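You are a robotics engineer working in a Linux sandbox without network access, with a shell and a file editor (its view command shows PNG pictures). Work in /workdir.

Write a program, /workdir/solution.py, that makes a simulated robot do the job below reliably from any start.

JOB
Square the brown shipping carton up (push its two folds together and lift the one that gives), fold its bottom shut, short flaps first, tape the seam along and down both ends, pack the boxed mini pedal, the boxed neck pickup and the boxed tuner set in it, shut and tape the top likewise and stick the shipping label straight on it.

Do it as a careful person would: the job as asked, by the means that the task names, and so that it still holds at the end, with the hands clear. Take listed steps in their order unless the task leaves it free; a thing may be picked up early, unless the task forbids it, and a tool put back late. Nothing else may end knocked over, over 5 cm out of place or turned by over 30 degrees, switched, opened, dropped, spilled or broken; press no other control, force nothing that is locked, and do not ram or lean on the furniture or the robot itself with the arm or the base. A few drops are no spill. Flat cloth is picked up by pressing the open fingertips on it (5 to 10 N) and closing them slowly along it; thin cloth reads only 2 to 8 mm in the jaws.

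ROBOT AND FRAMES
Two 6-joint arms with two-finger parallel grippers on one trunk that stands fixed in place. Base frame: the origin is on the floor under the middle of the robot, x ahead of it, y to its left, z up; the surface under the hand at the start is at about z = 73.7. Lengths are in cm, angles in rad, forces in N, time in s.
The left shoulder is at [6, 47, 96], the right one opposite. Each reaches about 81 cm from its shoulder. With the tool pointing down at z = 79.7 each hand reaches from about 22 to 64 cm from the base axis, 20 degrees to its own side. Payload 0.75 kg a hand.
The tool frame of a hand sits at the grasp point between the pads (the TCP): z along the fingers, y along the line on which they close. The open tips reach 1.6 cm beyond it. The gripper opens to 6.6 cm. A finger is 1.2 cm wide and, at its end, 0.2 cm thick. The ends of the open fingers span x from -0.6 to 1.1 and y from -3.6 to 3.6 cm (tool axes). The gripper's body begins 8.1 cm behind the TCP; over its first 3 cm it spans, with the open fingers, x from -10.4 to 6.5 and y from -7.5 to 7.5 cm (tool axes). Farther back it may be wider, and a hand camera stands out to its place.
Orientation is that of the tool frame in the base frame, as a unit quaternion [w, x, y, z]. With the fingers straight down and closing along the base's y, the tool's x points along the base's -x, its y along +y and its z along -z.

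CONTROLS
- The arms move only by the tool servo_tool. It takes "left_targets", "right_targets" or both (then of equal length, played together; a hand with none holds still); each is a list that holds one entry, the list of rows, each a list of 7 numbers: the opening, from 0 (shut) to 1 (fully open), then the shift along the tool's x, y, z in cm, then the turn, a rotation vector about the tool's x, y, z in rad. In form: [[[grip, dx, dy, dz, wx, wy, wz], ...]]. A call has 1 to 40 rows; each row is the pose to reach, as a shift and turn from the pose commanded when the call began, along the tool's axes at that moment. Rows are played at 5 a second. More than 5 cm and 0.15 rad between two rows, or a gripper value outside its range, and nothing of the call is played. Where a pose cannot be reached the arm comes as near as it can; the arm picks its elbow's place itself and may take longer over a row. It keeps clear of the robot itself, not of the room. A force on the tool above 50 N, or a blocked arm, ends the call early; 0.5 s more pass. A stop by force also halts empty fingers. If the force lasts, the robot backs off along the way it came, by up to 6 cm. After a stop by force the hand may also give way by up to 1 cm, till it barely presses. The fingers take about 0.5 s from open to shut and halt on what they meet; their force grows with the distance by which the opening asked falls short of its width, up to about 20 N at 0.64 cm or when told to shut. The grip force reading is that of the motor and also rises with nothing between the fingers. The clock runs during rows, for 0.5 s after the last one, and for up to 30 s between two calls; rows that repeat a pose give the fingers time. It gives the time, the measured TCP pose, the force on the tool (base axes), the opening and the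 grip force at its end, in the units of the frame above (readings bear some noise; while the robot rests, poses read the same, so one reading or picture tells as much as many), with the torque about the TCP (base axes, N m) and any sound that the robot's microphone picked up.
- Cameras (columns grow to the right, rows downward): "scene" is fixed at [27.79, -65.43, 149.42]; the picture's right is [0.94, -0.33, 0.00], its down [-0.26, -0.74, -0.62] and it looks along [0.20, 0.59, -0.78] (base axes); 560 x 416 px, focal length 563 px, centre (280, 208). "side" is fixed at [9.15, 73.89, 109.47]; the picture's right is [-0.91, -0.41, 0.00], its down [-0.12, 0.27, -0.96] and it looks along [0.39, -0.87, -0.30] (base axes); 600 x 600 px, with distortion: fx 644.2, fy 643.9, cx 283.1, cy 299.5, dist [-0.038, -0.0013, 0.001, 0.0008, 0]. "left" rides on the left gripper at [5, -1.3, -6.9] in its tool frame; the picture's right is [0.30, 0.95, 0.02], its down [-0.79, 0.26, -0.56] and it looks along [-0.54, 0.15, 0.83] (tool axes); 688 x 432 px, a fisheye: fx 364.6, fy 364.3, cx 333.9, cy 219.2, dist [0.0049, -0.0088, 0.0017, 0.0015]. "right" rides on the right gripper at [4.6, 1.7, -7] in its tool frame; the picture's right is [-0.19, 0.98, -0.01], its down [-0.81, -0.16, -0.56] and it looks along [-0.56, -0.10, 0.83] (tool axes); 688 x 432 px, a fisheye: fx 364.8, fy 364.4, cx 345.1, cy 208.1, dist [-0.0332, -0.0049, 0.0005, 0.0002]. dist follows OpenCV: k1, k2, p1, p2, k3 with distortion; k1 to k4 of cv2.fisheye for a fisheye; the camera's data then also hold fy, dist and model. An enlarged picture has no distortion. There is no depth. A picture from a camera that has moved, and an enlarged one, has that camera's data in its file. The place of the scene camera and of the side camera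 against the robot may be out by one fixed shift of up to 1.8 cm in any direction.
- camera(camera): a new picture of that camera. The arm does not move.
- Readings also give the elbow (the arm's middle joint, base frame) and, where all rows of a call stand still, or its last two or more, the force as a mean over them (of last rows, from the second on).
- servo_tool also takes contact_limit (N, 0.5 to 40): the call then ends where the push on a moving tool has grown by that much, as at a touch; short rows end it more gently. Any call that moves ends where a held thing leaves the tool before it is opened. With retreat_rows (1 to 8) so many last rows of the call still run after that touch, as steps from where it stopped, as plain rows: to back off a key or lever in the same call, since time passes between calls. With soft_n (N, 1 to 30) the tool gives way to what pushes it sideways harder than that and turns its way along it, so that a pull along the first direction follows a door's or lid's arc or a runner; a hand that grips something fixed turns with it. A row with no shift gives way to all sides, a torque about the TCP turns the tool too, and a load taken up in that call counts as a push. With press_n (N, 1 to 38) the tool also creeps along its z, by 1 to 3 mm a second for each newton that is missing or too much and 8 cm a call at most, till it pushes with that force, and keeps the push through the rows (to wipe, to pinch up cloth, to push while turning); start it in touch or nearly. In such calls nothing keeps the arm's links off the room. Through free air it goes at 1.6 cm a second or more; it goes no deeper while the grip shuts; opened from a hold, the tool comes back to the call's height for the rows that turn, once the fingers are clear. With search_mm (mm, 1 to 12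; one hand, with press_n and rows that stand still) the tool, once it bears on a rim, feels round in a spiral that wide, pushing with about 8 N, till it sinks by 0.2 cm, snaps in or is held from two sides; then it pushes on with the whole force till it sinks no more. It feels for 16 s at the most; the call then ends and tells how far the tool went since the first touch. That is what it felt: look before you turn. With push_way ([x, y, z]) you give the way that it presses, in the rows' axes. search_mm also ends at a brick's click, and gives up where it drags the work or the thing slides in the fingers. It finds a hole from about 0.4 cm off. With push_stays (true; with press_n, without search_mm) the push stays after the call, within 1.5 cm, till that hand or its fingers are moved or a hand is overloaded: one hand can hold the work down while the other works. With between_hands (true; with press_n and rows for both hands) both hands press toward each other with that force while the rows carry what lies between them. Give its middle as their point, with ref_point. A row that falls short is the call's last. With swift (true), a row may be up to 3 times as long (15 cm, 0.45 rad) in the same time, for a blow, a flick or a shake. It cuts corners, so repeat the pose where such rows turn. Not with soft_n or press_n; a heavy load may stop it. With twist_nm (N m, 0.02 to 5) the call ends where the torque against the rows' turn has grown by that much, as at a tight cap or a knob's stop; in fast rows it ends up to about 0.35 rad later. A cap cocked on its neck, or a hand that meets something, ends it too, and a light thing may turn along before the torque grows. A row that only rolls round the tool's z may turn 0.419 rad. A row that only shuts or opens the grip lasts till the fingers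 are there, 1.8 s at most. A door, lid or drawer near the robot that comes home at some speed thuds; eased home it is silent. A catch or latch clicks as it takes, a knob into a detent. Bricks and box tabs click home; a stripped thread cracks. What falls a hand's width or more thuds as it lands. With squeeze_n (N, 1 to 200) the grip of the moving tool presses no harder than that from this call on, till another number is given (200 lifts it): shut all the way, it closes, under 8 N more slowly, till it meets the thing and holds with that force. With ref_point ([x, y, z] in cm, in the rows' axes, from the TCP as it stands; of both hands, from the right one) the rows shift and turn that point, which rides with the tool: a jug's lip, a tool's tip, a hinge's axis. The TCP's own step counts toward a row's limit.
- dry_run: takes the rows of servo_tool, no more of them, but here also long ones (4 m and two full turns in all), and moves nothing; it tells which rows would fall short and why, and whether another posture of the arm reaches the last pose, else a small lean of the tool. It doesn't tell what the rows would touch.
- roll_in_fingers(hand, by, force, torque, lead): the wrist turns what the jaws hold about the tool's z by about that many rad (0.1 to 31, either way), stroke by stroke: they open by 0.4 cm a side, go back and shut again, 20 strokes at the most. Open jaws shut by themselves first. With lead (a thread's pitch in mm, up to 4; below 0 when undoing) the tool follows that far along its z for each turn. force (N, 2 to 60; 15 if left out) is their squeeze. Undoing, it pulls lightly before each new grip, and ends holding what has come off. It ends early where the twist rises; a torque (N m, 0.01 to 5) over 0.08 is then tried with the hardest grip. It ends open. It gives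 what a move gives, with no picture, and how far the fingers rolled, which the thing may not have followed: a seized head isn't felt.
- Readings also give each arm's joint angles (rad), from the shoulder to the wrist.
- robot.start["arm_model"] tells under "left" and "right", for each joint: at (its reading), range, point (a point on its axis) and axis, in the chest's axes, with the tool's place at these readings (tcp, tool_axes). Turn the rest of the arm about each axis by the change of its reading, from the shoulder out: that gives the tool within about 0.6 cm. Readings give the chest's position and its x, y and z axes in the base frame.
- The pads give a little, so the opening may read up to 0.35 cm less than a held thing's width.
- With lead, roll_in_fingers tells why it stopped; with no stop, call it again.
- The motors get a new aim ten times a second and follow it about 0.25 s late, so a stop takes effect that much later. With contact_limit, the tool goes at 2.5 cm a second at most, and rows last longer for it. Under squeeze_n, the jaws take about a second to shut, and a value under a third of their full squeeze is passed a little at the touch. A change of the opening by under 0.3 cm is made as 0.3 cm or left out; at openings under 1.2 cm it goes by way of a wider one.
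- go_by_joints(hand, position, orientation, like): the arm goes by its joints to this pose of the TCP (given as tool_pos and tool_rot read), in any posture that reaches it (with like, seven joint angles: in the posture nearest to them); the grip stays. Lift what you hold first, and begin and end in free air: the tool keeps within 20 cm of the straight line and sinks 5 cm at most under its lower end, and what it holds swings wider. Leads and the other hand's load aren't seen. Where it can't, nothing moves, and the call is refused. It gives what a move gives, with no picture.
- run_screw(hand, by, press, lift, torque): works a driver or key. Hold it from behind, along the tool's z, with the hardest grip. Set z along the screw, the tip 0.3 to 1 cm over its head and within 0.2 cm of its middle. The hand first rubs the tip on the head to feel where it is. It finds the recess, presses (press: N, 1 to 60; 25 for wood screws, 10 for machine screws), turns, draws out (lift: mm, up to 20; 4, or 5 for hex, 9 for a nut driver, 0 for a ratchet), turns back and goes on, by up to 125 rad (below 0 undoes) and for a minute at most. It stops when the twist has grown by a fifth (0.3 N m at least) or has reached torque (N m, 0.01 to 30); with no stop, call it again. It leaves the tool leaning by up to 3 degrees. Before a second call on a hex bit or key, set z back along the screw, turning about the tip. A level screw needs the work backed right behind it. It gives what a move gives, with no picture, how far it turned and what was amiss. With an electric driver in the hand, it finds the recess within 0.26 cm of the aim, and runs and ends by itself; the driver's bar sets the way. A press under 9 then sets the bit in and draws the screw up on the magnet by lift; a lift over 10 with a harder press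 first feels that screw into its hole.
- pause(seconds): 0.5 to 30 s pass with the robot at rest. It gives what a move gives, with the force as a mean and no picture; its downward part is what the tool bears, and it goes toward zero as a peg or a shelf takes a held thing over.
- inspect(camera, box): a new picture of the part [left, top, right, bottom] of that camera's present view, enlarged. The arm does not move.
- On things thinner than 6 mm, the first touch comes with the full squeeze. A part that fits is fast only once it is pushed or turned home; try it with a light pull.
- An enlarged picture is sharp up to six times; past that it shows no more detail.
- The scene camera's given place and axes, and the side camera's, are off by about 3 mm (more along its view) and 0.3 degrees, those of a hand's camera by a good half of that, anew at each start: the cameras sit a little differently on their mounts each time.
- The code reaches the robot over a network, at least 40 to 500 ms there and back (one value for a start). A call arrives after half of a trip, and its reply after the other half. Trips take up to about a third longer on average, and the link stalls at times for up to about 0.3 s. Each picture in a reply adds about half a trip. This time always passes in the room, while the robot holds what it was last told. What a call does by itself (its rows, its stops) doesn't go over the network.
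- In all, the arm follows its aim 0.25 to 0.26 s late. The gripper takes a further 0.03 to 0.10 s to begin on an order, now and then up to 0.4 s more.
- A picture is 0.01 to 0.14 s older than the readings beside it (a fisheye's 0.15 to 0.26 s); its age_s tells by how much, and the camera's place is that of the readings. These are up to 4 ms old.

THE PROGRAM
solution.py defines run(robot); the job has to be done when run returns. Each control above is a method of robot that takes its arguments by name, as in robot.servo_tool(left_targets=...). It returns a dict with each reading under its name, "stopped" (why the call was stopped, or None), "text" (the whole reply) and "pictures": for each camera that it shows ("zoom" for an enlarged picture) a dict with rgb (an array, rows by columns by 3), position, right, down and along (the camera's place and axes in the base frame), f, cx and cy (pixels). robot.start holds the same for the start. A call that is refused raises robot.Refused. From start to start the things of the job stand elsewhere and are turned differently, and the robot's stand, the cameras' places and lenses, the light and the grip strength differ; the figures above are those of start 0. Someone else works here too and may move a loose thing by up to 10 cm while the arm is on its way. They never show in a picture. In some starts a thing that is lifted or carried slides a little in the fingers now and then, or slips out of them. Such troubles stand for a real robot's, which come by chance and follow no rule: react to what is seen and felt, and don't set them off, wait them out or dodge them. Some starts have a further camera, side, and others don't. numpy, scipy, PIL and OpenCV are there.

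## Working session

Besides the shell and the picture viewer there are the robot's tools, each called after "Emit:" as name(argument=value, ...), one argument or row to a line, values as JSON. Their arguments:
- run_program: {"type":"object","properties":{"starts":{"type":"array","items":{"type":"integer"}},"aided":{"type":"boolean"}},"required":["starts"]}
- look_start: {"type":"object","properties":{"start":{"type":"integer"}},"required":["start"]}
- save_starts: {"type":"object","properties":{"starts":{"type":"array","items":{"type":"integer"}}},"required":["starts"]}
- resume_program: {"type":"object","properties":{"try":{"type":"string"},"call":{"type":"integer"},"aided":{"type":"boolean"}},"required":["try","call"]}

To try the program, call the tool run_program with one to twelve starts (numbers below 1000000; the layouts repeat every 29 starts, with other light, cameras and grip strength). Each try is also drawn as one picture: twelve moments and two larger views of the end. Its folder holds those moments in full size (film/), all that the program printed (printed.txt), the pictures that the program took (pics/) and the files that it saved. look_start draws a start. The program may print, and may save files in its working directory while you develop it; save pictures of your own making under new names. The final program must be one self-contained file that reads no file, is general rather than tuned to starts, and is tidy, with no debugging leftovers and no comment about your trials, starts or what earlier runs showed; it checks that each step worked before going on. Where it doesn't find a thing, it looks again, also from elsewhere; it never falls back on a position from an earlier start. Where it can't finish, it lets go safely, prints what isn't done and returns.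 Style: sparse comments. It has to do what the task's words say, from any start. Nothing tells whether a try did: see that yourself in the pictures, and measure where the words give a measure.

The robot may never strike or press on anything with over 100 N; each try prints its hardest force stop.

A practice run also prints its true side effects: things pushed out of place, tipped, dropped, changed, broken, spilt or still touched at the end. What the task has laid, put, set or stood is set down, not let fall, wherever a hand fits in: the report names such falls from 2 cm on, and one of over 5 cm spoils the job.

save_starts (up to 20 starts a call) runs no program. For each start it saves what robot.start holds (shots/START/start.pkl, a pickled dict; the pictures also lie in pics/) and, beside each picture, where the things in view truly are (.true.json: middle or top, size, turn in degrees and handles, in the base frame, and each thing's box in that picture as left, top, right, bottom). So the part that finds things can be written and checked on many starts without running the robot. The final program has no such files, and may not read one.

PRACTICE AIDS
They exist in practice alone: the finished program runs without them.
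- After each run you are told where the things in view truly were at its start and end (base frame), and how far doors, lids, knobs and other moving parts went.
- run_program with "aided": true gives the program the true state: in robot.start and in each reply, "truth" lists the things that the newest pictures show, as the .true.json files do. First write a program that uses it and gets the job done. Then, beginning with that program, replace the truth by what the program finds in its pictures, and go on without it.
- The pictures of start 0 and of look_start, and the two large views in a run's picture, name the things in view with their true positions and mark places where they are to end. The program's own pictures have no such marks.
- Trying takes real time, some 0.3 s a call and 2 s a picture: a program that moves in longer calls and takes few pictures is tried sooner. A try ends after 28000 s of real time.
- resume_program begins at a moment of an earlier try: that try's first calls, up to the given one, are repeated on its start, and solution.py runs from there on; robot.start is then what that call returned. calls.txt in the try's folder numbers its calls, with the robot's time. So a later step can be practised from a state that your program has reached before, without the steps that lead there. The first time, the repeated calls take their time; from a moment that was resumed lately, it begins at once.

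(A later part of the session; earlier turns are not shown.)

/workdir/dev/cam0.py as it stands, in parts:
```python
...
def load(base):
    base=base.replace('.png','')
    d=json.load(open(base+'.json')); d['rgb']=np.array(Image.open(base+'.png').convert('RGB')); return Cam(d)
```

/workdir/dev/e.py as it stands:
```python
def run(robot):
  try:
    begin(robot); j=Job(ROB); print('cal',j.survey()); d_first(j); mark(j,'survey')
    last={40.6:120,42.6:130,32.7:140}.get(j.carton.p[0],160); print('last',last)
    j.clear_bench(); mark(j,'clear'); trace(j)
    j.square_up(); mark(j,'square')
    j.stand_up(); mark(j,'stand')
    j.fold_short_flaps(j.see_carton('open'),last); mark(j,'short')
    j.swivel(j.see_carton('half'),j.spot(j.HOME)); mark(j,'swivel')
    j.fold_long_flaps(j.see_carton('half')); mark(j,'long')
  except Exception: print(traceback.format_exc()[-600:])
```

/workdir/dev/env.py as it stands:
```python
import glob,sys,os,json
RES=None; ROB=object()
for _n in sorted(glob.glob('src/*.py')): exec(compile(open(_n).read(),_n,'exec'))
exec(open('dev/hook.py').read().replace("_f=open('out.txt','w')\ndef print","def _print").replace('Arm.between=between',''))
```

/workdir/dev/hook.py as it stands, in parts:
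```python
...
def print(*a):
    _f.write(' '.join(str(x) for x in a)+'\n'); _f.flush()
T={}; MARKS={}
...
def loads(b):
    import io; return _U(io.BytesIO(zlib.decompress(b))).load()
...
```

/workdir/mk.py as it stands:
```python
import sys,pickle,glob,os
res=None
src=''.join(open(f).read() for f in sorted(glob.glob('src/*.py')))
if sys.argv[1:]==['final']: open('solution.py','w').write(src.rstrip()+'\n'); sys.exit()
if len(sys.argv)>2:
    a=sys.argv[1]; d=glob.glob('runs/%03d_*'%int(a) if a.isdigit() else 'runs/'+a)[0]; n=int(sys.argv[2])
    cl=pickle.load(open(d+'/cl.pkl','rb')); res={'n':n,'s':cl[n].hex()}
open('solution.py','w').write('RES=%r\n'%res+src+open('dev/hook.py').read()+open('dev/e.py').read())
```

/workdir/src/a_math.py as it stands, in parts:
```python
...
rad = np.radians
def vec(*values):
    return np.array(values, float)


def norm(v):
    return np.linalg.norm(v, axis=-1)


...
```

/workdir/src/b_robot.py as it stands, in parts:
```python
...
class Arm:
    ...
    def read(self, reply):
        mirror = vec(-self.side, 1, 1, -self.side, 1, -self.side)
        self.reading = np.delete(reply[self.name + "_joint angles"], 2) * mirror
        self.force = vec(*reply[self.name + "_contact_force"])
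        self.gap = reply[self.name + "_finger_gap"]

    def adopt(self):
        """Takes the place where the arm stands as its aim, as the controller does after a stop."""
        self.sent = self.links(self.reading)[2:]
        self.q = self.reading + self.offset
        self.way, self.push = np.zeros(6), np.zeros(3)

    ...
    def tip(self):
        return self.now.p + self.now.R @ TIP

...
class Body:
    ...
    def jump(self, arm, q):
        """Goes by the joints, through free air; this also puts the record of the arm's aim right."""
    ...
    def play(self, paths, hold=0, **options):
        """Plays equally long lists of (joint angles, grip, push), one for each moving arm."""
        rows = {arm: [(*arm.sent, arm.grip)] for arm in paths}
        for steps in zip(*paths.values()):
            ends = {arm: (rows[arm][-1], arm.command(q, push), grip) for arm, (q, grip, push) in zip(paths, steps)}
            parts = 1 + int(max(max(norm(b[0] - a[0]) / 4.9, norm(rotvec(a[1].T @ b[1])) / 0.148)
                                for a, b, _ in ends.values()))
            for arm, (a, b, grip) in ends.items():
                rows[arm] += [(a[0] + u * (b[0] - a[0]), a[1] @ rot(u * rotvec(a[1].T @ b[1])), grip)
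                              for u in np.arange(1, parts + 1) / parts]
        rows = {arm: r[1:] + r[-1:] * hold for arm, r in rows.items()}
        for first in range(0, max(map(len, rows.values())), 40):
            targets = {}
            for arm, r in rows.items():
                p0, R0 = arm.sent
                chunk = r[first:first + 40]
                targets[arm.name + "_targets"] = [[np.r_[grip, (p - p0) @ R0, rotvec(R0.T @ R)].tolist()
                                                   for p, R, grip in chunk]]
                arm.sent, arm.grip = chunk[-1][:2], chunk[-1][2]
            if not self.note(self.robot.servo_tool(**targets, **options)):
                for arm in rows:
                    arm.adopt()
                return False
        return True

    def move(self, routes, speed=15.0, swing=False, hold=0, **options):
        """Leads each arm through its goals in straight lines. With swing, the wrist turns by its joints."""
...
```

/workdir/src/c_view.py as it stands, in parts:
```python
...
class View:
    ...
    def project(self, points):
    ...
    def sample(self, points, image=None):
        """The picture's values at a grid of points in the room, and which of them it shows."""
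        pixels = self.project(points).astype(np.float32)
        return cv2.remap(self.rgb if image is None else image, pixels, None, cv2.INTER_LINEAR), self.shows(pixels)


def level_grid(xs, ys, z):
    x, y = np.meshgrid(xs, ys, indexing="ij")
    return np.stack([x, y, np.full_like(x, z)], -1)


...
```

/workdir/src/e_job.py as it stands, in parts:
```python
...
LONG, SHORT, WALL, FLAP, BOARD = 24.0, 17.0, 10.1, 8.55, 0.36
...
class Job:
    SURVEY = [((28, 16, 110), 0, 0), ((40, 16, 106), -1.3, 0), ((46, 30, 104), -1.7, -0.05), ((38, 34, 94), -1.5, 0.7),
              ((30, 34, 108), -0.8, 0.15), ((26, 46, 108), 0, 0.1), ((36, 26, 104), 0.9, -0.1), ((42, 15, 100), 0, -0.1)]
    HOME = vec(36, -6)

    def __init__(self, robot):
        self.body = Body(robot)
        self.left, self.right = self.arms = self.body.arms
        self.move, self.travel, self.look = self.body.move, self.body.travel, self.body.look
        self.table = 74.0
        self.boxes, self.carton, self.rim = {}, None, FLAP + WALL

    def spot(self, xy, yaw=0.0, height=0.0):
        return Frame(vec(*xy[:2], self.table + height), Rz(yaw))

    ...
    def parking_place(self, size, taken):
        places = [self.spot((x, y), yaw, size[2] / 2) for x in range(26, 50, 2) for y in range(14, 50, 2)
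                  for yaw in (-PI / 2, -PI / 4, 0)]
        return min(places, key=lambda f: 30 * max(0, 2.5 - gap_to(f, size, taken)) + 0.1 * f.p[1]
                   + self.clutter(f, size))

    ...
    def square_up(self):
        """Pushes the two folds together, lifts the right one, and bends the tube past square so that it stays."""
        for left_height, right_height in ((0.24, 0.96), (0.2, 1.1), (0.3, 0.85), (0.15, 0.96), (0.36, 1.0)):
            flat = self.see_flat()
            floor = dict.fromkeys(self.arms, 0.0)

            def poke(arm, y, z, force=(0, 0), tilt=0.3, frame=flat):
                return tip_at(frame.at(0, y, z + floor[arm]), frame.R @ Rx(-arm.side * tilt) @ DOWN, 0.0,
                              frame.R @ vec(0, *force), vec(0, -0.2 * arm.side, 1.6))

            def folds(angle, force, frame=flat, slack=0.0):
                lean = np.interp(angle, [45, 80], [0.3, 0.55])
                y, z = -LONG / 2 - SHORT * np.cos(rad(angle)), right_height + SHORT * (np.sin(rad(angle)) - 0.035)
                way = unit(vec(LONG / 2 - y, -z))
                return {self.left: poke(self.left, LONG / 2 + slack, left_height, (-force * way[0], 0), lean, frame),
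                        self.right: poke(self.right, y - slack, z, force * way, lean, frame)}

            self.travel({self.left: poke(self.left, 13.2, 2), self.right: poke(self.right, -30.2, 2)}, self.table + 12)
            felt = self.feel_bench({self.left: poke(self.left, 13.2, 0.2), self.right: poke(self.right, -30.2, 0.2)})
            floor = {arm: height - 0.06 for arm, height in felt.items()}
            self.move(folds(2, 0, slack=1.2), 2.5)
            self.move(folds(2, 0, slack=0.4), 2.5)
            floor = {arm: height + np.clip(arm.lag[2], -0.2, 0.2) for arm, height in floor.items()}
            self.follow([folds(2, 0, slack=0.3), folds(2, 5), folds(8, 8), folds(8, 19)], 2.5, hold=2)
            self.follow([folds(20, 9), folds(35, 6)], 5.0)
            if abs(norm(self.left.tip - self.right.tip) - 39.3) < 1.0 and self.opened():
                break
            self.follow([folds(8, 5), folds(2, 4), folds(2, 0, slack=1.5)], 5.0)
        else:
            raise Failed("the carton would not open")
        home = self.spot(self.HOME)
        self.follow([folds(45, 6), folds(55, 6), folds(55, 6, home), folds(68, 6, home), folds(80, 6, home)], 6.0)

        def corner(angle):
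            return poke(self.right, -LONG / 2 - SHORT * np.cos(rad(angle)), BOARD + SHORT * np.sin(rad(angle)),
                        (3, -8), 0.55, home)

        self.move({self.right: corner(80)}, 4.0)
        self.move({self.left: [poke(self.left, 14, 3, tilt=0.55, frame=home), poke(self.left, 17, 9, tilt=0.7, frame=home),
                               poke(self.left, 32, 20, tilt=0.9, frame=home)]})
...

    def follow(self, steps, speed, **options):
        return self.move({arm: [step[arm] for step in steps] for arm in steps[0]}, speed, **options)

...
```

Emit:
run_program(
  starts=[0,2,16],
  aided=true,
)

```text
start 0: the program ran to its end; ended at 157 s after 86 calls; force stops 0; side effects: none; picture: runs/039_start0/film.png
truly, at the start (base frame, cm): brown shipping carton middle [40.6, -9.1, 73.9], turned -88.0 degrees; boxed mini pedal middle [27.8, 24.4, 75.8], turned -79.0 degrees; brown shipping carton inside top [36.1, -9.2, 82.6], turned -88.0 degrees; boxed neck pickup middle [37.1, 18.2, 75.5], turned -86.0 degrees; boxed tuner set middle [45.3, 23.0, 75.6], turned -74.0 degrees; shipping label middle [54.8, 27.2, 81.2], turned -87.0 degrees; brown shipping carton left bottom flap middle [31.5, -5.8, 74.6], turned to 0.0 degrees (shut 90.0, open 0.0); power plug middle [43.6, 30.7, 74.2], turned -105.0 degrees; brown shipping carton left wall middle [40.5, -5.6, 74.6], turned to 2.0 degrees (shut 90.0, open 0.0); brown shipping carton front bottom flap middle [31.2, -9.4, 73.9], turned to 0.0 degrees (shut 90.0, open 0.0); label feeder middle [57.4, 27.3, 77.5], turned -87.0 degrees; power lead middle [35.0, 37.4, 74.0]; brown shipping carton left top flap middle [49.4, -5.3, 74.6], turned to 0.0 degrees (shut 90.0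, open 0.0); brown shipping carton front top flap middle [49.9, -8.8, 73.9], turned to 0.0 degrees (shut 90.0, open 0.0); power plug middle [45.9, 42.8, 74.2], turned -71.0 degrees; brown shipping carton back bottom flap middle [31.7, -26.3, 74.9], turned to 0.0 degrees (shut 90.0, open 0.0)
truly, at the end (base frame, cm): brown shipping carton middle [35.0, 6.6, 76.2], turned -95.0 degrees; boxed mini pedal middle [27.8, 24.4, 75.8], turned -79.0 degrees; brown shipping carton inside top [30.4, 5.3, 84.7], turned -95.0 degrees; boxed neck pickup middle [37.1, 18.2, 75.5], turned -86.0 degrees; boxed tuner set middle [45.3, 23.0, 75.6], turned -74.0 degrees; shipping label middle [54.8, 27.2, 81.2], turned -87.0 degrees; brown shipping carton left top flap middle [44.3, 9.0, 79.6], turned to 0.1 degrees (shut 90.0, open 0.0); brown shipping carton left wall middle [35.4, 9.8, 79.6], turned to 15.5 degrees (shut 90.0, open 0.0); brown shipping carton back top flap middle [42.8, -11.2, 77.9], turned to 0.0 degrees (shut 90.0, open 0.0); brown shipping carton front top flap middle [44.4, 5.7, 76.3], turned to 0.7 degrees (shut 90.0, open 0.0); brown shipping carton back wall middle [33.4, -10.4, 77.9], turned to 164.5 degrees (shut 90.0, open 0.0); brown shipping carton left bottom flap middle [26.4, 10.7, 79.6], turned to 0.1 degrees (shut 90.0, open 0.0); brown shipping carton back bottom flap middle [24.1, -9.5, 77.9], turned to 0.0 degrees (shut 90.0, open 0.0); brown shipping carton front bottom flap middle [25.7, 7.5, 76.2], turned to 0.1 degrees (shut 90.0, open 0.0); brown shipping carton right top flap middle [42.1, -14.5, 74.6], turned to 0.8 degrees (shut 90.0, open 0.0); brown shipping carton right wall middle [33.1, -13.6, 74.5], turned to 15.5 degrees (shut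 90.0, open 0.0)
truly, parts that move: brown shipping carton left bottom flap turns from 90 (shut) to 0 (open) degrees: 0 at the start, 0 to 0.1 on the way, 0.1 at the end; brown shipping carton left wall turns from 90 (shut) to 0 (open) degrees: 2 at the start, 2 to 81.4 on the way, 15.5 at the end; brown shipping carton front bottom flap turns from 90 (shut) to 0 (open) degrees: 0 at the start, 0 to 0.1 on the way, 0.1 at the end; brown shipping carton left top flap turns from 90 (shut) to 0 (open) degrees: 0 at the start, 0 to 0.1 on the way, 0.1 at the end; brown shipping carton front top flap turns from 90 (shut) to 0 (open) degrees: 0 at the start, 0 to 0.7 on the way, 0.7 at the end; brown shipping carton back bottom flap turns from 90 (shut) to 0 (open) degrees: 0 at the start, 0 to 0 on the way, 0 at the end; brown shipping carton right bottom flap turns from 90 (shut) to 0 (open) degrees: -0 at the start, -0 to 0.5 on the way, 0.5 at the end; brown shipping carton back wall turns from 90 (shut) to 0 (open) degrees: 178 at the start, 98.6 to 178 on the way, 164.5 at the end

start 2: the program ran to its end; ended at 147 s after 95 calls; force stops 0; side effects: none; picture: runs/039_start2/film.png
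truly, at the start (base frame, cm): brown shipping carton middle [42.6, -10.9, 73.9], turned -100.0 degrees; boxed mini pedal middle [33.5, 19.7, 75.9], turned -99.0 degrees; brown shipping carton inside top [38.2, -10.1, 82.6], turned -100.0 degrees; boxed neck pickup middle [50.5, 23.7, 75.6], turned 85.0 degrees; boxed tuner set middle [41.8, 20.6, 75.7], turned 70.0 degrees; shipping label middle [61.8, 20.1, 81.3], turned -74.0 degrees; brown shipping carton left bottom flap middle [34.3, -5.8, 74.6], turned to 0.0 degrees (shut 90.0, open 0.0); brown shipping carton front bottom flap middle [33.3, -9.2, 73.9], turned to 0.0 degrees (shut 90.0, open 0.0); brown shipping carton left wall middle [43.2, -7.4, 74.6], turned to 2.0 degrees (shut 90.0, open 0.0); brown shipping carton back bottom flap middle [30.3, -25.9, 74.9], turned to 0.0 degrees (shut 90.0, open 0.0); brown shipping carton right bottom flap middle [30.0, -29.4, 74.2], turned to -0.0 degrees (shut 90.0, open 0.0); brown shipping carton back wall middle [39.5, -27.6, 74.9], turned to 178.0 degrees (shut 90.0, open 0.0); brown shipping carton left top flap middle [52.0, -9.1, 74.6], turned to 0.0 degrees (shut 90.0, open 0.0); brown shipping carton front top flap middle [51.8, -12.6, 73.9], turned to 0.0 degrees (shut 90.0, open 0.0); power lead middle [42.6, 35.1, 74.0]; brown shipping carton right wall middle [38.9, -31.1, 74.2], turned to 2.0 degrees (shut 90.0, open 0.0)
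truly, at the end (base frame, cm): brown shipping carton middle [43.5, -9.1, 73.9], turned -103.0 degrees; boxed mini pedal middle [33.5, 19.7, 75.9], turned -99.0 degrees; brown shipping carton inside top [39.2, -8.2, 82.6], turned -103.0 degrees; boxed neck pickup middle [50.5, 23.7, 75.6], turned 85.0 degrees; boxed tuner set middle [41.8, 20.6, 75.7], turned 70.0 degrees; shipping label middle [61.8, 20.1, 81.3], turned -74.0 degrees; brown shipping carton right wall middle [39.1, -29.2, 74.2], turned to 2.0 degrees (shut 90.0, open 0.0); brown shipping carton left wall middle [44.3, -5.7, 74.6], turned to 2.0 degrees (shut 90.0, open 0.0); brown shipping carton left top flap middle [53.1, -7.6, 74.6], turned to 0.0 degrees (shut 90.0, open 0.0); brown shipping carton back wall middle [39.9, -25.7, 74.9], turned to 178.0 degrees (shut 90.0, open 0.0); brown shipping carton right bottom flap middle [30.3, -27.2, 74.2], turned to 0.0 degrees (shut 90.0, open 0.0); brown shipping carton left bottom flap middle [35.5, -3.7, 74.6], turned to 0.0 degrees (shut 90.0, open 0.0); red tape gun middle [47.4, -48.8, 76.7], turned 10.0 degrees; brown shipping carton back top flap middle [49.0, -27.7, 74.9], turned to 0.0 degrees (shut 90.0, open 0.0); brown shipping carton back bottom flap middle [30.7, -23.7, 74.9], turned to 0.0 degrees (shut 90.0, open 0.0); brown shipping carton front top flap middle [52.7, -11.2, 73.9], turned to -0.0 degrees (shut 90.0, open 0.0)
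truly, parts that move: brown shipping carton left bottom flap turns from 90 (shut) to 0 (open) degrees: 0 at the start, 0 to 0 on the way, 0 at the end; brown shipping carton front bottom flap turns from 90 (shut) to 0 (open) degrees: 0 at the start, 0 to 0 on the way, 0 at the end; brown shipping carton left wall turns from 90 (shut) to 0 (open) degrees: 2 at the start, 2 to 2.1 on the way, 2 at the end; brown shipping carton back bottom flap turns from 90 (shut) to 0 (open) degrees: 0 at the start, 0 to 0 on the way, 0 at the end; brown shipping carton right bottom flap turns from 90 (shut) to 0 (open) degrees: -0 at the start, -0 to -0 on the way, 0 at the end; brown shipping carton back wall turns from 90 (shut) to 0 (open) degrees: 178 at the start, 177.9 to 178 on the way, 178 at the end; brown shipping carton left top flap turns from 90 (shut) to 0 (open) degrees: 0 at the start, 0 to 0 on the way, 0 at the end; brown shipping carton front top flap turns from 90 (shut) to 0 (open) degrees: 0 at the start, 0 to 0 on the way, -0 at the end

start 16: the program ran to its end; ended at 188 s after 116 calls; force stops 0; side effects: ship pedal on the floor; ship pedal was dropped, not set down; boxed mini pedal was let fall 73 cm into its place; picture: runs/039_start16/film.png
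truly, at the start (base frame, cm): brown shipping carton middle [48.5, -3.5, 74.3], turned -94.0 degrees; boxed mini pedal middle [33.9, 14.0, 76.2], turned -121.0 degrees; brown shipping carton inside top [44.0, -3.1, 83.0], turned -94.0 degrees; boxed neck pickup middle [47.1, 17.4, 75.9], turned -112.0 degrees; boxed tuner set middle [55.6, 18.4, 76.0], turned -101.0 degrees; shipping label middle [67.7, 13.5, 81.6], turned -100.0 degrees; brown shipping carton left bottom flap middle [39.8, 0.7, 75.0], turned to 0.0 degrees (shut 90.0, open 0.0); brown shipping carton back bottom flap middle [37.9, -19.7, 75.3], turned to 0.0 degrees (shut 90.0, open 0.0); brown shipping carton front bottom flap middle [39.1, -2.8, 74.3], turned to 0.0 degrees (shut 90.0, open 0.0); power lead middle [46.6, 38.5, 74.4]; brown shipping carton right bottom flap middle [38.0, -23.2, 74.6], turned to -0.0 degrees (shut 90.0, open 0.0); brown shipping carton left wall middle [48.7, 0.0, 75.0], turned to 2.0 degrees (shut 90.0, open 0.0); power plug middle [53.2, 36.2, 74.7], turned -78.0 degrees; patch lead middle [44.6, 42.5, 74.7]; brown shipping carton back wall middle [47.2, -20.4, 75.3], turned to 178.0 degrees (shut 90.0, open 0.0); brown shipping carton right wall middle [47.0, -23.9, 74.6], turned to 2.0 degrees (shut 90.0, open 0.0)
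truly, at the end (base frame, cm): brown shipping carton middle [47.3, -6.4, 74.3], turned -89.0 degrees; boxed mini pedal middle [20.9, 21.8, 2.2], turned -64.0 degrees; brown shipping carton inside top [42.9, -6.5, 83.0], turned -89.0 degrees; boxed neck pickup middle [37.4, 17.8, 75.9], turned 0.0 degrees; boxed tuner set middle [55.6, 18.4, 76.0], turned -101.0 degrees; shipping label middle [67.7, 13.5, 81.6], turned -100.0 degrees; brown shipping carton left wall middle [47.3, -2.9, 75.0], turned to 2.0 degrees (shut 90.0, open 0.0); brown shipping carton right wall middle [47.6, -26.9, 74.6], turned to 2.0 degrees (shut 90.0, open 0.0); red tape gun middle [44.5, -47.5, 77.0], turned -28.0 degrees; brown shipping carton right top flap middle [56.6, -26.8, 74.6], turned to -0.0 degrees (shut 90.0, open 0.0); brown shipping carton left top flap middle [56.3, -2.8, 75.0], turned to 0.0 degrees (shut 90.0, open 0.0); brown shipping carton left bottom flap middle [38.3, -3.0, 75.0], turned to 0.0 degrees (shut 90.0, open 0.0); brown shipping carton back wall middle [47.6, -23.4, 75.3], turned to 178.0 degrees (shut 90.0, open 0.0); brown shipping carton right bottom flap middle [38.6, -27.0, 74.6], turned to -0.0 degrees (shut 90.0, open 0.0); brown shipping carton back top flap middle [56.9, -23.3, 75.3], turned to 0.1 degrees (shut 90.0, open 0.0); brown shipping carton back bottom flap middle [38.2, -23.5, 75.3], turned to 0.1 degrees (shut 90.0, open 0.0)
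truly, parts that move: brown shipping carton left bottom flap turns from 90 (shut) to 0 (open) degrees: 0 at the start, 0 to 0 on the way, 0 at the end; brown shipping carton back bottom flap turns from 90 (shut) to 0 (open) degrees: 0 at the start, 0 to 0.1 on the way, 0.1 at the end; brown shipping carton front bottom flap turns from 90 (shut) to 0 (open) degrees: 0 at the start, 0 to 0 on the way, 0 at the end; brown shipping carton right bottom flap turns from 90 (shut) to 0 (open) degrees: -0 at the start, -0 to -0 on the way, -0 at the end; brown shipping carton left wall turns from 90 (shut) to 0 (open) degrees: 2 at the start, 2 to 4 on the way, 2 at the end; brown shipping carton back wall turns from 90 (shut) to 0 (open) degrees: 178 at the start, 176 to 178 on the way, 178 at the end; brown shipping carton right wall turns from 90 (shut) to 0 (open) degrees: 2 at the start, 2 to 4 on the way, 2 at the end; brown shipping carton back top flap turns from 90 (shut) to 0 (open) degrees: 0 at the start, 0 to 0.1 on the way, 0.1 at the end
```

```bash
cd /workdir; cut -c1-170 runs/039_start16/out.txt; for d in runs/039_start{0,2}; do echo $d; grep -v '^[0-9]' $d/out.txt | cut -c1-170; done
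```

```text
cal 0.79043358568479
== mark survey 27 t 25.9
last 160
  ! 40 ['heard: thud']
== mark clear 54 t 77.5
55 [48.5, -3.5, 74.3] -94.0 0  [0.  0.  0.1] [ 0.1 -0.1 -0.2]
56 [48.5, -3.5, 74.3] -94.0 0  [ 0.1 -0.  -0.1] [-0.2  0.   0. ]
57 [48.5, -3.5, 74.3] -94.0 0  [ 0.1  0.  -0.2] [-0.2  0.   0. ]
60 [48.5, -3.5, 74.3] -94.0 0  [-0.2 -0.1 -0.1] [ 0.  0. -0.]
61 [48.5, -3.5, 74.3] -94.0 0  [-0.1 -0.2 -0.1] [ 0.   0.  -0.1]
62 [48.5, -3.5, 74.3] -94.0 0  [-0.1 -0.2 -0.2] [ 0.   0.1 -0.1]
63 [48.5, -3.5, 74.3] -94.0 0  [-0.2 -0.1 -0.3] [ 0.   0.  -0.3]
64 [48.5, -3.5, 74.3] -94.0 0  [-0.1 -0.2  0.1] [0.2 0.1 0.2]
65 [48.5, -3.5, 74.3] -94.0 0  [-0.2 -0.  -0.2] [-0.1  0.1 -0.1]
  STOP 66 stopped in row 13 (left hand): the arm was blocked; the commanded pose is now the measured one
66 [48.5, -3.7, 74.3] -94.0 0  [0. 0. 0.] [0. 0. 0.]
67 [47.3, -6.4, 74.3] -89.0 0  [ 1.5  2.2 -0.5] [ 0.3 -1.6 -0.5]
68 [47.3, -6.4, 74.3] -89.0 0  [-0.5  0.  -0.8] [-0.5 -0.3 -0.7]
69 [47.3, -6.4, 74.3] -89.0 0  [-0.1 -0.1 -0.8] [-0.4 -0.1 -0.4]
70 [47.3, -6.4, 74.3] -89.0 0  [ 0.  -0.1 -1.5] [-0.1 -0.1 -0.5]
71 [47.3, -6.4, 74.3] -89.0 0  [ 0.  -0.2 -1.4] [-0.1 -0.1 -0.5]
74 [47.3, -6.4, 74.3] -89.0 0  [-0.4  0.4 -1.5] [-0.4 -0.1 -0.8]
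75 [47.3, -6.4, 74.3] -89.0 0  [-0.5  0.4 -1.6] [-0.4 -0.1 -0.7]
76 [47.3, -6.4, 74.3] -89.0 0  [-0.2  0.2 -0.8] [ 0.  -0.  -0.2]
77 [47.3, -6.4, 74.3] -89.0 0  [-0.5  0.2 -1.5] [-0.6 -0.1 -0.6]
78 [47.3, -6.4, 74.3] -89.0 0  [ 4.6  5.8 -2.2] [ 1.3 -5.8 -0.8]
79 [47.3, -6.4, 74.3] -89.0 0  [ 0.8  2.3 -2. ] [ 0.3 -1.9 -0.4]
80 [47.3, -6.4, 74.3] -89.0 0  [-0.5  0.1 -0.8] [-0.4 -0.2 -0.8]
81 [47.3, -6.4, 74.3] -89.0 0  [-0.2 -0.1 -0.9] [-0.3 -0.2 -0.5]
82 [47.3, -6.4, 74.3] -89.0 0  [-0.1 -0.2 -1.5] [-0.2 -0.  -0.6]
83 [47.3, -6.4, 74.3] -89.0 0  [-0.1 -0.2 -1.5] [-0.2 -0.  -0.6]
86 [47.3, -6.4, 74.3] -89.0 0  [-0.5  0.1 -1.5] [-0.4 -0.2 -0.8]
87 [47.3, -6.4, 74.3] -89.0 0  [-0.3 -0.1 -1.1] [-0.5 -0.2 -0.7]
88 [47.3, -6.4, 74.3] -89.0 0  [-0.3 -0.1 -0.6] [-0.2 -0.2 -0.4]
89 [47.3, -6.4, 74.3] -89.0 0  [-0.6  0.2 -1.5] [-0.3 -0.1 -0.5]
90 [47.3, -6.4, 74.3] -89.0 0  [ 4.5  5.9 -2.3] [ 1.2 -5.6 -0.7]
91 [47.3, -6.4, 74.3] -89.0 0  [ 1.   2.4 -2. ] [ 0.4 -1.9 -0.5]
92 [47.3, -6.4, 74.3] -89.0 0  [-0.5  0.  -0.9] [-0.4 -0.1 -0.8]
93 [47.3, -6.4, 74.3] -89.0 0  [-0.3  0.  -1. ] [-0.3 -0.1 -0.7]
94 [47.3, -6.4, 74.3] -89.0 0  [-0.  -0.1 -1.5] [-0.  -0.1 -0.6]
95 [47.3, -6.4, 74.3] -89.0 0  [-0.  -0.1 -1.5] [-0.  -0.1 -0.6]
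98 [47.3, -6.4, 74.3] -89.0 0  [-0.4  0.2 -1.5] [-0.4 -0.1 -0.6]
99 [47.3, -6.4, 74.3] -89.0 0  [-0.3  0.1 -1.1] [-0.3 -0.1 -0.6]
100 [47.3, -6.4, 74.3] -89.0 0  [-0.2  0.  -0.6] [-0.2 -0.  -0.3]
101 [47.3, -6.4, 74.3] -89.0 0  [-0.5  0.1 -1.4] [-0.3 -0.1 -0.5]
102 [47.3, -6.4, 74.3] -89.0 0  [ 4.6  5.9 -2.1] [ 1.2 -5.8 -0.8]
103 [47.3, -6.4, 74.3] -89.0 0  [ 0.9  2.5 -2. ] [ 0.3 -1.8 -0.5]
104 [47.3, -6.4, 74.3] -89.0 0  [-0.5  0.1 -0.9] [-0.4 -0.2 -0.8]
105 [47.3, -6.4, 74.3] -89.0 0  [-0.3 -0.3 -1. ] [-0.4 -0.1 -0.6]
106 [47.3, -6.4, 74.3] -89.0 0  [-0.2 -0.1 -1.4] [-0.1 -0.1 -0.6]
107 [47.3, -6.4, 74.3] -89.0 0  [-0.2 -0.1 -1.3] [-0.1 -0.1 -0.6]
110 [47.3, -6.4, 74.3] -89.0 0  [-0.5  0.3 -1.3] [-0.5 -0.1 -0.6]
111 [47.3, -6.4, 74.3] -89.0 0  [-0.5  0.3 -1.4] [-0.5 -0.1 -0.7]
112 [47.3, -6.4, 74.3] -89.0 0  [-0.4  0.  -0.8] [-0.3 -0.  -0.4]
113 [47.3, -6.4, 74.3] -89.0 0  [-0.6  0.1 -1.5] [-0.4 -0.1 -0.5]
114 [47.3, -6.4, 74.3] -89.0 0  [ 4.7  5.9 -2.2] [ 1.3 -5.7 -0.8]
115 [47.3, -6.4, 74.3] -89.0 0  [ 1.1  2.3 -1.8] [ 0.3 -1.9 -0.4]
116 [47.3, -6.4, 74.3] -89.0 0  [-0.4  0.  -0.7] [-0.3 -0.2 -0.7]
Traceback (most recent call last):
  File "solution.py", line 815, in run
    j.square_up(); mark(j,'square')
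    ~~~~~~~~~~~^^
  File "solution.py", line 615, in square_up
    raise Failed("the carton would not open")
<run_path>.Failed: the carton would not open

runs/039_start0
cal 0.7952076677316294
== mark survey 27 t 27.1
last 120
== mark clear 27 t 27.1
opened? 35.2 39.55584600280206
== mark square 45 t 71.3
lying carton [35.0, 6.6, 76.2] -95.0 11 lw=16
== mark stand 56 t 93.4
open carton [35.0, 6.6, 76.2] -95.0 11 lw=16
== mark short 65 t 114.1
half carton [35.0, 6.6, 76.2] -95.0 11 lw=16
== mark swivel 76 t 135.9
half carton [35.0, 6.6, 76.2] -95.0 11 lw=16
  CLIP 81 left 11.3 [-0.57  1.06  0.31 -1.12  2.09  0.9 ]
  CLIP 82 left 6.6 [-0.59  1.12  0.31 -1.09  2.04  0.95]
long carton [35.0, 6.6, 76.2] -95.0 11 lw=16
l lag=[-2.3  2.5 -1.9] F=[-1.  1.  4.] r lag=[-0.   0.1  0.3] F=[-1.  3.  4.]
== mark long 86 t 156.8
runs/039_start2
cal 0.75487223906453
== mark survey 27 t 24.9
last 130
== mark clear 27 t 24.9
  STOP 39 stopped in row 13 (left hand): the arm was blocked; the commanded pose is now the measured one
Traceback (most recent call last):
  File "solution.py", line 815, in run
    j.square_up(); mark(j,'square')
    ~~~~~~~~~~~^^
  File "solution.py", line 615, in square_up
    raise Failed("the carton would not open")
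<run_path>.Failed: the carton would not open
```

```bash
cd /workdir && sed -n '/^3[89] /,/^46 /p' runs/039_start0/out.txt | cut -c1-120; cat > dev/mosaic.py <<'E'
exec(open('dev/env.py').read())
ims=[]
for f in sys.argv[1:]:
    d=loads(pickle.load(open(f,'rb'))); g=level_grid(np.arange(85,10,-.16),np.arange(65,-70,-.16),d['table'])
    S=[]
    for v in d['views']:
        im,ok=v.sample(g); px=v.project(g)
        if v.arm: ok&=(px[...,1]<190)
        S.append(np.where(ok[...,None],im,np.nan))
    m=np.nan_to_num(np.nanmedian(S,0)).astype(np.uint8)
    for x in(20,40,60): cv2.line(m,(0,int((85-x)/.16)),(15,int((85-x)/.16)),(255,255,0))
    for y in(-40,-20,0,20,40): cv2.line(m,(int((65-y)/.16),450),(int((65-y)/.16),470),(255,255,0))
    ims.append(m)
if len(ims)%2: ims.append(0*m)
cv2.imwrite('m.png',np.vstack([np.hstack(ims[i:i+2]) for i in range(0,len(ims),2)])[...,::-1])
E
python3 dev/mosaic.py runs/039_*/d_*survey.pkl 2>/dev/null
```

```text
38 [40.7, -8.9, 73.9] -89.0 0 lw=8 [-0.   0.1 -0.2] [0.2 0.1 0.1]
39 [40.7, -9.1, 73.9] -88.0 0 lw=35 [-0.   0.1 -0.2] [-0.   0.1  0. ]
opened? 35.2 39.55584600280206
40 [36.3, -6.1, 73.9] -91.0 0 lw=81 [-0.2  0.1 -0. ] [-0.1 -0.  -0.1]
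41 [36.4, -6.1, 73.9] -91.0 0 lw=81 [-0.3  0.1 -0.1] [-0.2 -0.1 -0.1]
42 [35.0, 6.6, 76.2] -95.0 11 lw=16 [-0.1  0.1 -0.1] [ 0.2 -0.6  0.4]
43 [35.0, 6.6, 76.2] -95.0 11 lw=16 [-0.   0.1 -0.1] [ 0.9 -0.1  1. ]
44 [35.0, 6.6, 76.2] -95.0 11 lw=16 [-0.   0.1 -0.1] [0.3 0.1 0.7]
45 [35.0, 6.6, 76.2] -95.0 11 lw=16 [-0.   0.1 -0.1] [ 0.1 -0.1  0. ]
== mark square 45 t 71.3
46 [35.0, 6.6, 76.2] -95.0 11 lw=16 [ 0.1  0.1 -0.1] [ 0.1 -0.1 -0. ]
```

View /workdir/m.png

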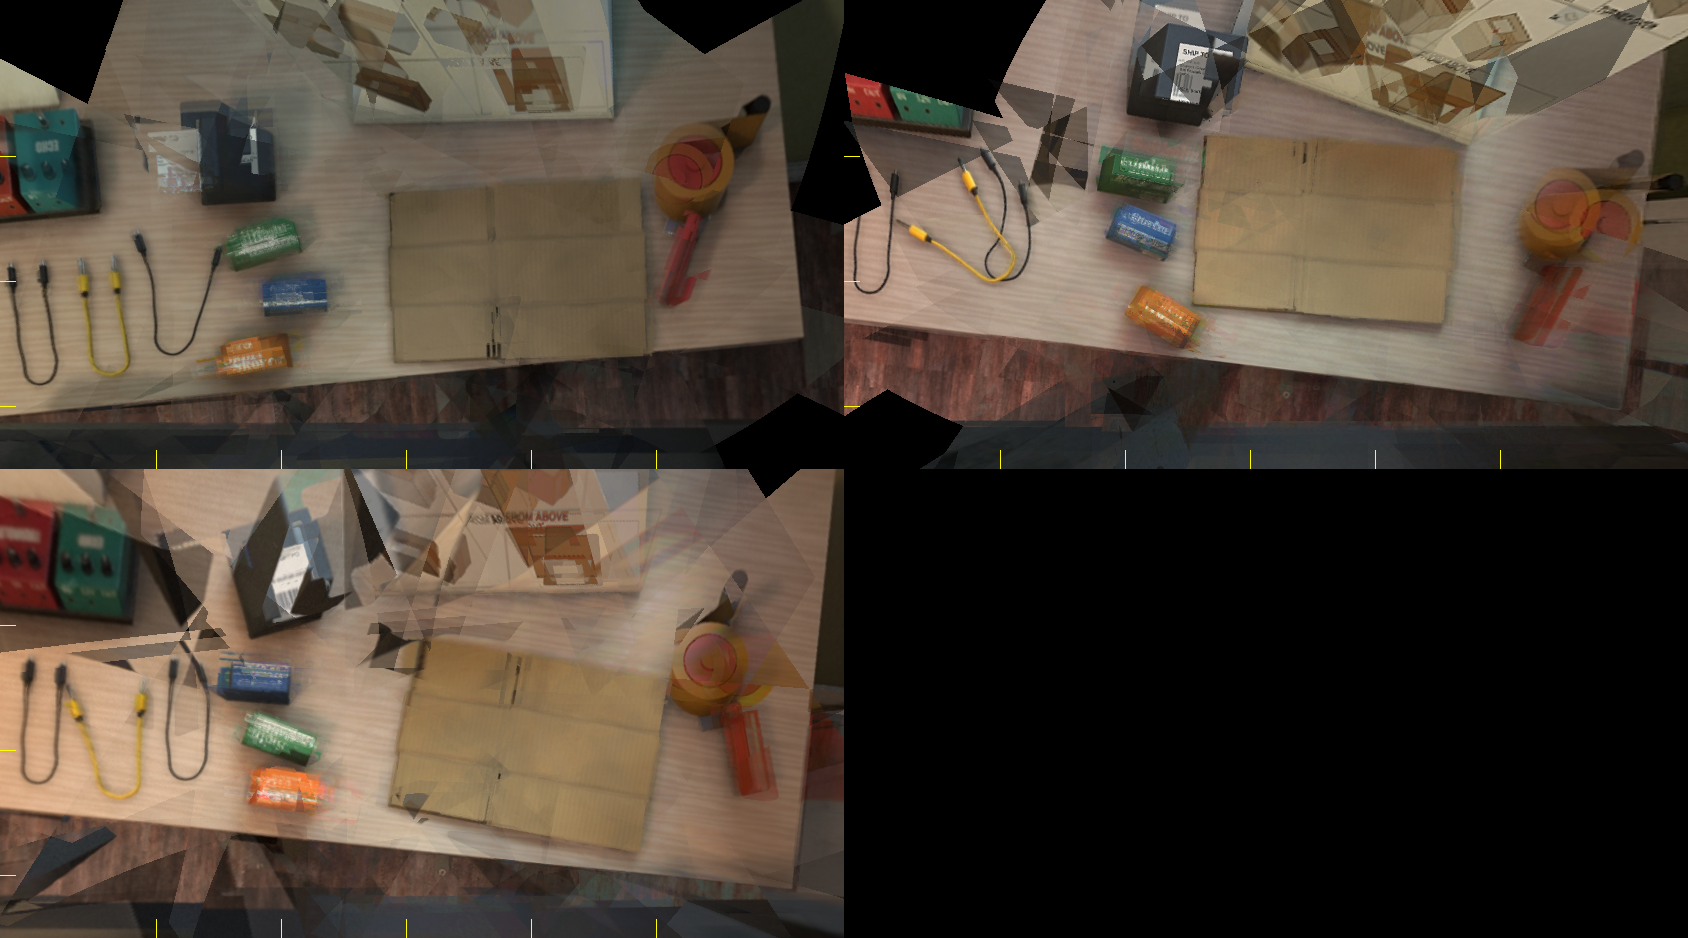

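```bash
cd /workdir && sed -n '/^33 /,/^41 /p' runs/039_start2/out.txt | cut -c1-120; python3 - <<'E'
s=open('src/b_robot.py').read()
s=s.replace('''                for arm in rows:
                    arm.adopt()
                return False''','''                for arm in rows:
                    arm.adopt()
                    self.jump(arm, arm.q)
                return False''')
open('src/b_robot.py','w').write(s)
s=open('src/e_job.py').read()
s=s.replace("HOME = vec(36, -6)","HOME = vec(40, -6)")
s=s.replace("lean = np.interp(angle, [45, 80], [0.3, 0.55])\n","lean = np.interp(angle, [55, 93], [0.3, 0.76])\n")
s=s.replace("force * way, lean, frame)}","force * way, min(lean, 0.55), frame)}")
s=s.replace('''folds(8, 8), folds(8, 19)], 2.5, hold=2)
''','''folds(9, 7)], 2.5)
            for force in (10, 13, 16, 19):
                self.move(folds(9, force), 2.5)
                print(force, T['left wall']['now'], felt.values(), [(a.tip[2]-self.table).round(2) for a in self.arms], norm(self.left.tip - self.right.tip))
''')
a=s.index("        home = self.spot(self.HOME)\n"); b=s.index("    def follow(")
s=s[:a]+'''        home = self.spot(self.HOME - (0, 8))
        self.follow([folds(45, 6), folds(55, 6)] + [folds(angle, 6, home) for angle in (55, 68, 80, 93)], 6.0)

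        def corner(angle, force):
            return poke(self.right, -LONG / 2 - SHORT * np.cos(rad(angle)), BOARD + SHORT * np.sin(rad(angle)),
                        (0, -force), 0.45, home)

        self.move({self.right: corner(96, 15)}, 4.0)
        self.move({self.left: [poke(self.left, y, z, tilt=0.76, frame=home) for y, z in ((12.7, 0.6), (15, 6), (32, 20))]}, 10.0)
        self.move({self.right: [corner(*step) for step in ((103, 14), (111, 12), (120, 10), (128, 9), (135, 9))]}, 6.0, hold=2)
        self.move({self.right: [corner(angle, 5) for angle in (125, 115, 105, 95, 87)]}, 6.0)
        self.move({self.right: [poke(self.right, y, z, tilt=0.55, frame=home) for y, z in ((-13.5, 19.5), (-20, 24))]}, 8.0)

'''+s[b:]
s=s.replace("for x in range(26, 50, 2)","for x in range(34, 50, 2)")
open('src/e_job.py','w').write(s)
E
sed -i "s/    j.square_up(); mark(j,'square')/    TR[0]=j.carton.p[0]==40.6; j.square_up(); mark(j,'square'); assert T['left wall']['now']>70/" dev/e.py; sed -i "s/for left_height, right_height in ((0.24, 0.96), (0.2, 1.1), (0.3, 0.85), (0.15, 0.96), (0.36, 1.0))/for left_height, right_height in ((0.24, 0.96), (0.2, 1.1), (0.3, 0.85))/" src/e_job.py; python3 mk.py
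```

```text
33 [42.6, -10.9, 73.9] -100.0 0  [-0.3 -0.  -0.3] [-0.2  0.  -0. ]
34 [42.6, -10.9, 73.9] -100.0 0  [-0.3 -0.  -0.3] [-0.2 -0.  -0. ]
35 [42.6, -10.9, 73.9] -100.0 0  [-0.3 -0.  -0.3] [-0.2 -0.  -0.2]
36 [42.6, -10.9, 73.9] -100.0 0  [-0.3 -0.  -0.3] [-0.2 -0.  -0.4]
37 [42.6, -10.9, 73.9] -100.0 0  [-0.1 -0.1  0.2] [0.1 0.1 0.1]
38 [42.6, -10.9, 73.9] -100.0 0  [-0.3  0.1 -0.3] [-0.1  0.  -0.1]
  STOP 39 stopped in row 13 (left hand): the arm was blocked; the commanded pose is now the measured one
39 [42.7, -10.8, 74.4] -101.0 2  [0. 0. 0.] [0. 0. 0.]
40 [43.7, -9.7, 76.7] -101.0 13  [-1.1 -0.8 -0.3] [-0.3  0.9 -0.3]
41 [42.8, -11.0, 73.9] -100.0 0  [-0.2  0.4 -1.1] [-0.4 -0.2 -0.5]
```

Emit:
run_program(
  starts=[0,2],
  aided=true,
)

```text
start 0: the program ran to its end; ended at 176 s after 93 calls; force stops 0; side effects: none; picture: runs/040_start0/film.png
truly, at the start (base frame, cm): brown shipping carton middle [40.6, -9.1, 73.9], turned -88.0 degrees; boxed mini pedal middle [27.8, 24.4, 75.8], turned -79.0 degrees; brown shipping carton inside top [36.1, -9.2, 82.6], turned -88.0 degrees; boxed neck pickup middle [37.1, 18.2, 75.5], turned -86.0 degrees; boxed tuner set middle [45.3, 23.0, 75.6], turned -74.0 degrees; shipping label middle [54.8, 27.2, 81.2], turned -87.0 degrees; brown shipping carton left bottom flap middle [31.5, -5.8, 74.6], turned to 0.0 degrees (shut 90.0, open 0.0); power plug middle [43.6, 30.7, 74.2], turned -105.0 degrees; brown shipping carton left wall middle [40.5, -5.6, 74.6], turned to 2.0 degrees (shut 90.0, open 0.0); brown shipping carton front bottom flap middle [31.2, -9.4, 73.9], turned to 0.0 degrees (shut 90.0, open 0.0); label feeder middle [57.4, 27.3, 77.5], turned -87.0 degrees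; power lead middle [35.0, 37.4, 74.0]; brown shipping carton left top flap middle [49.4, -5.3, 74.6], turned to 0.0 degrees (shut 90.0, open 0.0); brown shipping carton front top flap middle [49.9, -8.8, 73.9], turned to 0.0 degrees (shut 90.0, open 0.0); power plug middle [45.9, 42.8, 74.2], turned -71.0 degrees; brown shipping carton back bottom flap middle [31.7, -26.3, 74.9], turned to 0.0 degrees (shut 90.0, open 0.0)
truly, at the end (base frame, cm): brown shipping carton middle [31.3, -28.1, 87.4], turned -3.0 degrees; boxed mini pedal middle [27.8, 24.4, 75.8], turned -79.0 degrees; brown shipping carton inside top [31.8, -19.5, 91.8], turned -3.0 degrees; boxed neck pickup middle [37.1, 18.2, 75.5], turned -86.0 degrees; boxed tuner set middle [45.3, 23.0, 75.6], turned -74.0 degrees; shipping label middle [54.8, 27.2, 81.2], turned -87.0 degrees; brown shipping carton back bottom flap middle [43.4, -15.8, 96.7], turned to 1.2 degrees (shut 90.0, open 0.0); brown shipping carton front bottom flap middle [31.3, -28.1, 96.7], turned to 0.9 degrees (shut 90.0, open 0.0); brown shipping carton back wall middle [43.4, -15.8, 87.4], turned to 131.8 degrees (shut 90.0, open 0.0); brown shipping carton right bottom flap middle [49.5, -22.8, 96.4], turned to -0.5 degrees (shut 90.0, open 0.0); brown shipping carton left bottom flap middle [25.2, -21.1, 96.4], turned to -0.5 degrees (shut 90.0, open 0.0); brown shipping carton left wall middle [25.2, -21.1, 87.4], turned to 48.2 degrees (shut 90.0, open 0.0); brown shipping carton back top flap middle [43.4, -15.8, 78.0], turned to 0.3 degrees (shut 90.0, open 0.0); brown shipping carton right wall middle [49.5, -22.8, 87.4], turned to 48.2 degrees (shut 90.0, open 0.0); brown shipping carton left top flap middle [25.2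, -21.1, 78.4], turned to -0.0 degrees (shut 90.0, open 0.0); brown shipping carton right top flap middle [49.4, -22.8, 78.4], turned to 0.0 degrees (shut 90.0, open 0.0)
truly, parts that move: brown shipping carton left bottom flap turns from 90 (shut) to 0 (open) degrees: 0 at the start, -0.5 to 1.4 on the way, -0.5 at the end; brown shipping carton left wall turns from 90 (shut) to 0 (open) degrees: 2 at the start, 2 to 135 on the way, 48.2 at the end; brown shipping carton front bottom flap turns from 90 (shut) to 0 (open) degrees: 0 at the start, -0.4 to 1.2 on the way, 0.9 at the end; brown shipping carton left top flap turns from 90 (shut) to 0 (open) degrees: 0 at the start, 0 to 0 on the way, -0 at the end; brown shipping carton front top flap turns from 90 (shut) to 0 (open) degrees: 0 at the start, -1 to 0.3 on the way, -0.7 at the end; brown shipping carton back bottom flap turns from 90 (shut) to 0 (open) degrees: 0 at the start, -0.2 to 1.6 on the way, 1.2 at the end; brown shipping carton right bottom flap turns from 90 (shut) to 0 (open) degrees: -0 at the start, -0.6 to 1.2 on the way, -0.5 at the end; brown shipping carton back wall turns from 90 (shut) to 0 (open) degrees: 178 at the start, 45 to 178 on the way, 131.8 at the end

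start 2: the program ran to its end; ended at 111 s after 85 calls; force stops 0; side effects: the hand isn't clear of ship box; picture: runs/040_start2/film.png
truly, at the start (base frame, cm): brown shipping carton middle [42.6, -10.9, 73.9], turned -100.0 degrees; boxed mini pedal middle [33.5, 19.7, 75.9], turned -99.0 degrees; brown shipping carton inside top [38.2, -10.1, 82.6], turned -100.0 degrees; boxed neck pickup middle [50.5, 23.7, 75.6], turned 85.0 degrees; boxed tuner set middle [41.8, 20.6, 75.7], turned 70.0 degrees; shipping label middle [61.8, 20.1, 81.3], turned -74.0 degrees; brown shipping carton left bottom flap middle [34.3, -5.8, 74.6], turned to 0.0 degrees (shut 90.0, open 0.0); brown shipping carton front bottom flap middle [33.3, -9.2, 73.9], turned to 0.0 degrees (shut 90.0, open 0.0); brown shipping carton left wall middle [43.2, -7.4, 74.6], turned to 2.0 degrees (shut 90.0, open 0.0); brown shipping carton back bottom flap middle [30.3, -25.9, 74.9], turned to 0.0 degrees (shut 90.0, open 0.0); brown shipping carton right bottom flap middle [30.0, -29.4, 74.2], turned to -0.0 degrees (shut 90.0, open 0.0); brown shipping carton back wall middle [39.5, -27.6, 74.9], turned to 178.0 degrees (shut 90.0, open 0.0); brown shipping carton left top flap middle [52.0, -9.1, 74.6], turned to 0.0 degrees (shut 90.0, open 0.0); brown shipping carton front top flap middle [51.8, -12.6, 73.9], turned to 0.0 degrees (shut 90.0, open 0.0); power lead middle [42.6, 35.1, 74.0]; brown shipping carton right wall middle [38.9, -31.1, 74.2], turned to 2.0 degrees (shut 90.0, open 0.0)
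truly, at the end (base frame, cm): brown shipping carton middle [42.0, -9.6, 73.9], turned -95.0 degrees; boxed mini pedal middle [33.5, 19.7, 75.9], turned -99.0 degrees; brown shipping carton inside top [37.5, -9.1, 82.6], turned -95.0 degrees; boxed neck pickup middle [50.5, 23.7, 75.6], turned 85.0 degrees; boxed tuner set middle [41.8, 20.6, 75.7], turned 70.0 degrees; shipping label middle [61.8, 20.1, 81.3], turned -74.0 degrees; brown shipping carton left wall middle [42.3, -6.1, 74.6], turned to 2.0 degrees (shut 90.0, open 0.0); brown shipping carton right wall middle [40.0, -30.0, 74.2], turned to 2.0 degrees (shut 90.0, open 0.0); brown shipping carton left bottom flap middle [33.3, -5.2, 74.6], turned to 0.0 degrees (shut 90.0, open 0.0); red tape gun middle [47.5, -49.6, 76.7], turned 4.0 degrees; brown shipping carton left top flap middle [51.2, -6.9, 74.6], turned to 0.0 degrees (shut 90.0, open 0.0); brown shipping carton back wall middle [40.3, -26.5, 74.9], turned to 178.0 degrees (shut 90.0, open 0.0); brown shipping carton right bottom flap middle [31.1, -29.1, 74.2], turned to -0.0 degrees (shut 90.0, open 0.0); brown shipping carton front bottom flap middle [32.6, -8.7, 74.0], turned to 0.2 degrees (shut 90.0, open 0.0); brown shipping carton back top flap middle [49.7, -27.4, 74.9], turned to 0.1 degrees (shut 90.0, open 0.0); brown shipping carton front top flap middle [51.3, -10.5, 74.0], turned to 0.2 degrees (shut 90.0, open 0.0)
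truly, parts that move: brown shipping carton left bottom flap turns from 90 (shut) to 0 (open) degrees: 0 at the start, 0 to 0 on the way, 0 at the end; brown shipping carton front bottom flap turns from 90 (shut) to 0 (open) degrees: 0 at the start, 0 to 0.2 on the way, 0.2 at the end; brown shipping carton left wall turns from 90 (shut) to 0 (open) degrees: 2 at the start, 2 to 5.2 on the way, 2 at the end; brown shipping carton back bottom flap turns from 90 (shut) to 0 (open) degrees: 0 at the start, 0 to 0.1 on the way, 0.1 at the end; brown shipping carton right bottom flap turns from 90 (shut) to 0 (open) degrees: -0 at the start, -0 to -0 on the way, -0 at the end; brown shipping carton back wall turns from 90 (shut) to 0 (open) degrees: 178 at the start, 174.8 to 178 on the way, 178 at the end; brown shipping carton left top flap turns from 90 (shut) to 0 (open) degrees: 0 at the start, 0 to 0 on the way, 0 at the end; brown shipping carton front top flap turns from 90 (shut) to 0 (open) degrees: 0 at the start, 0 to 0.2 on the way, 0.2 at the end
```

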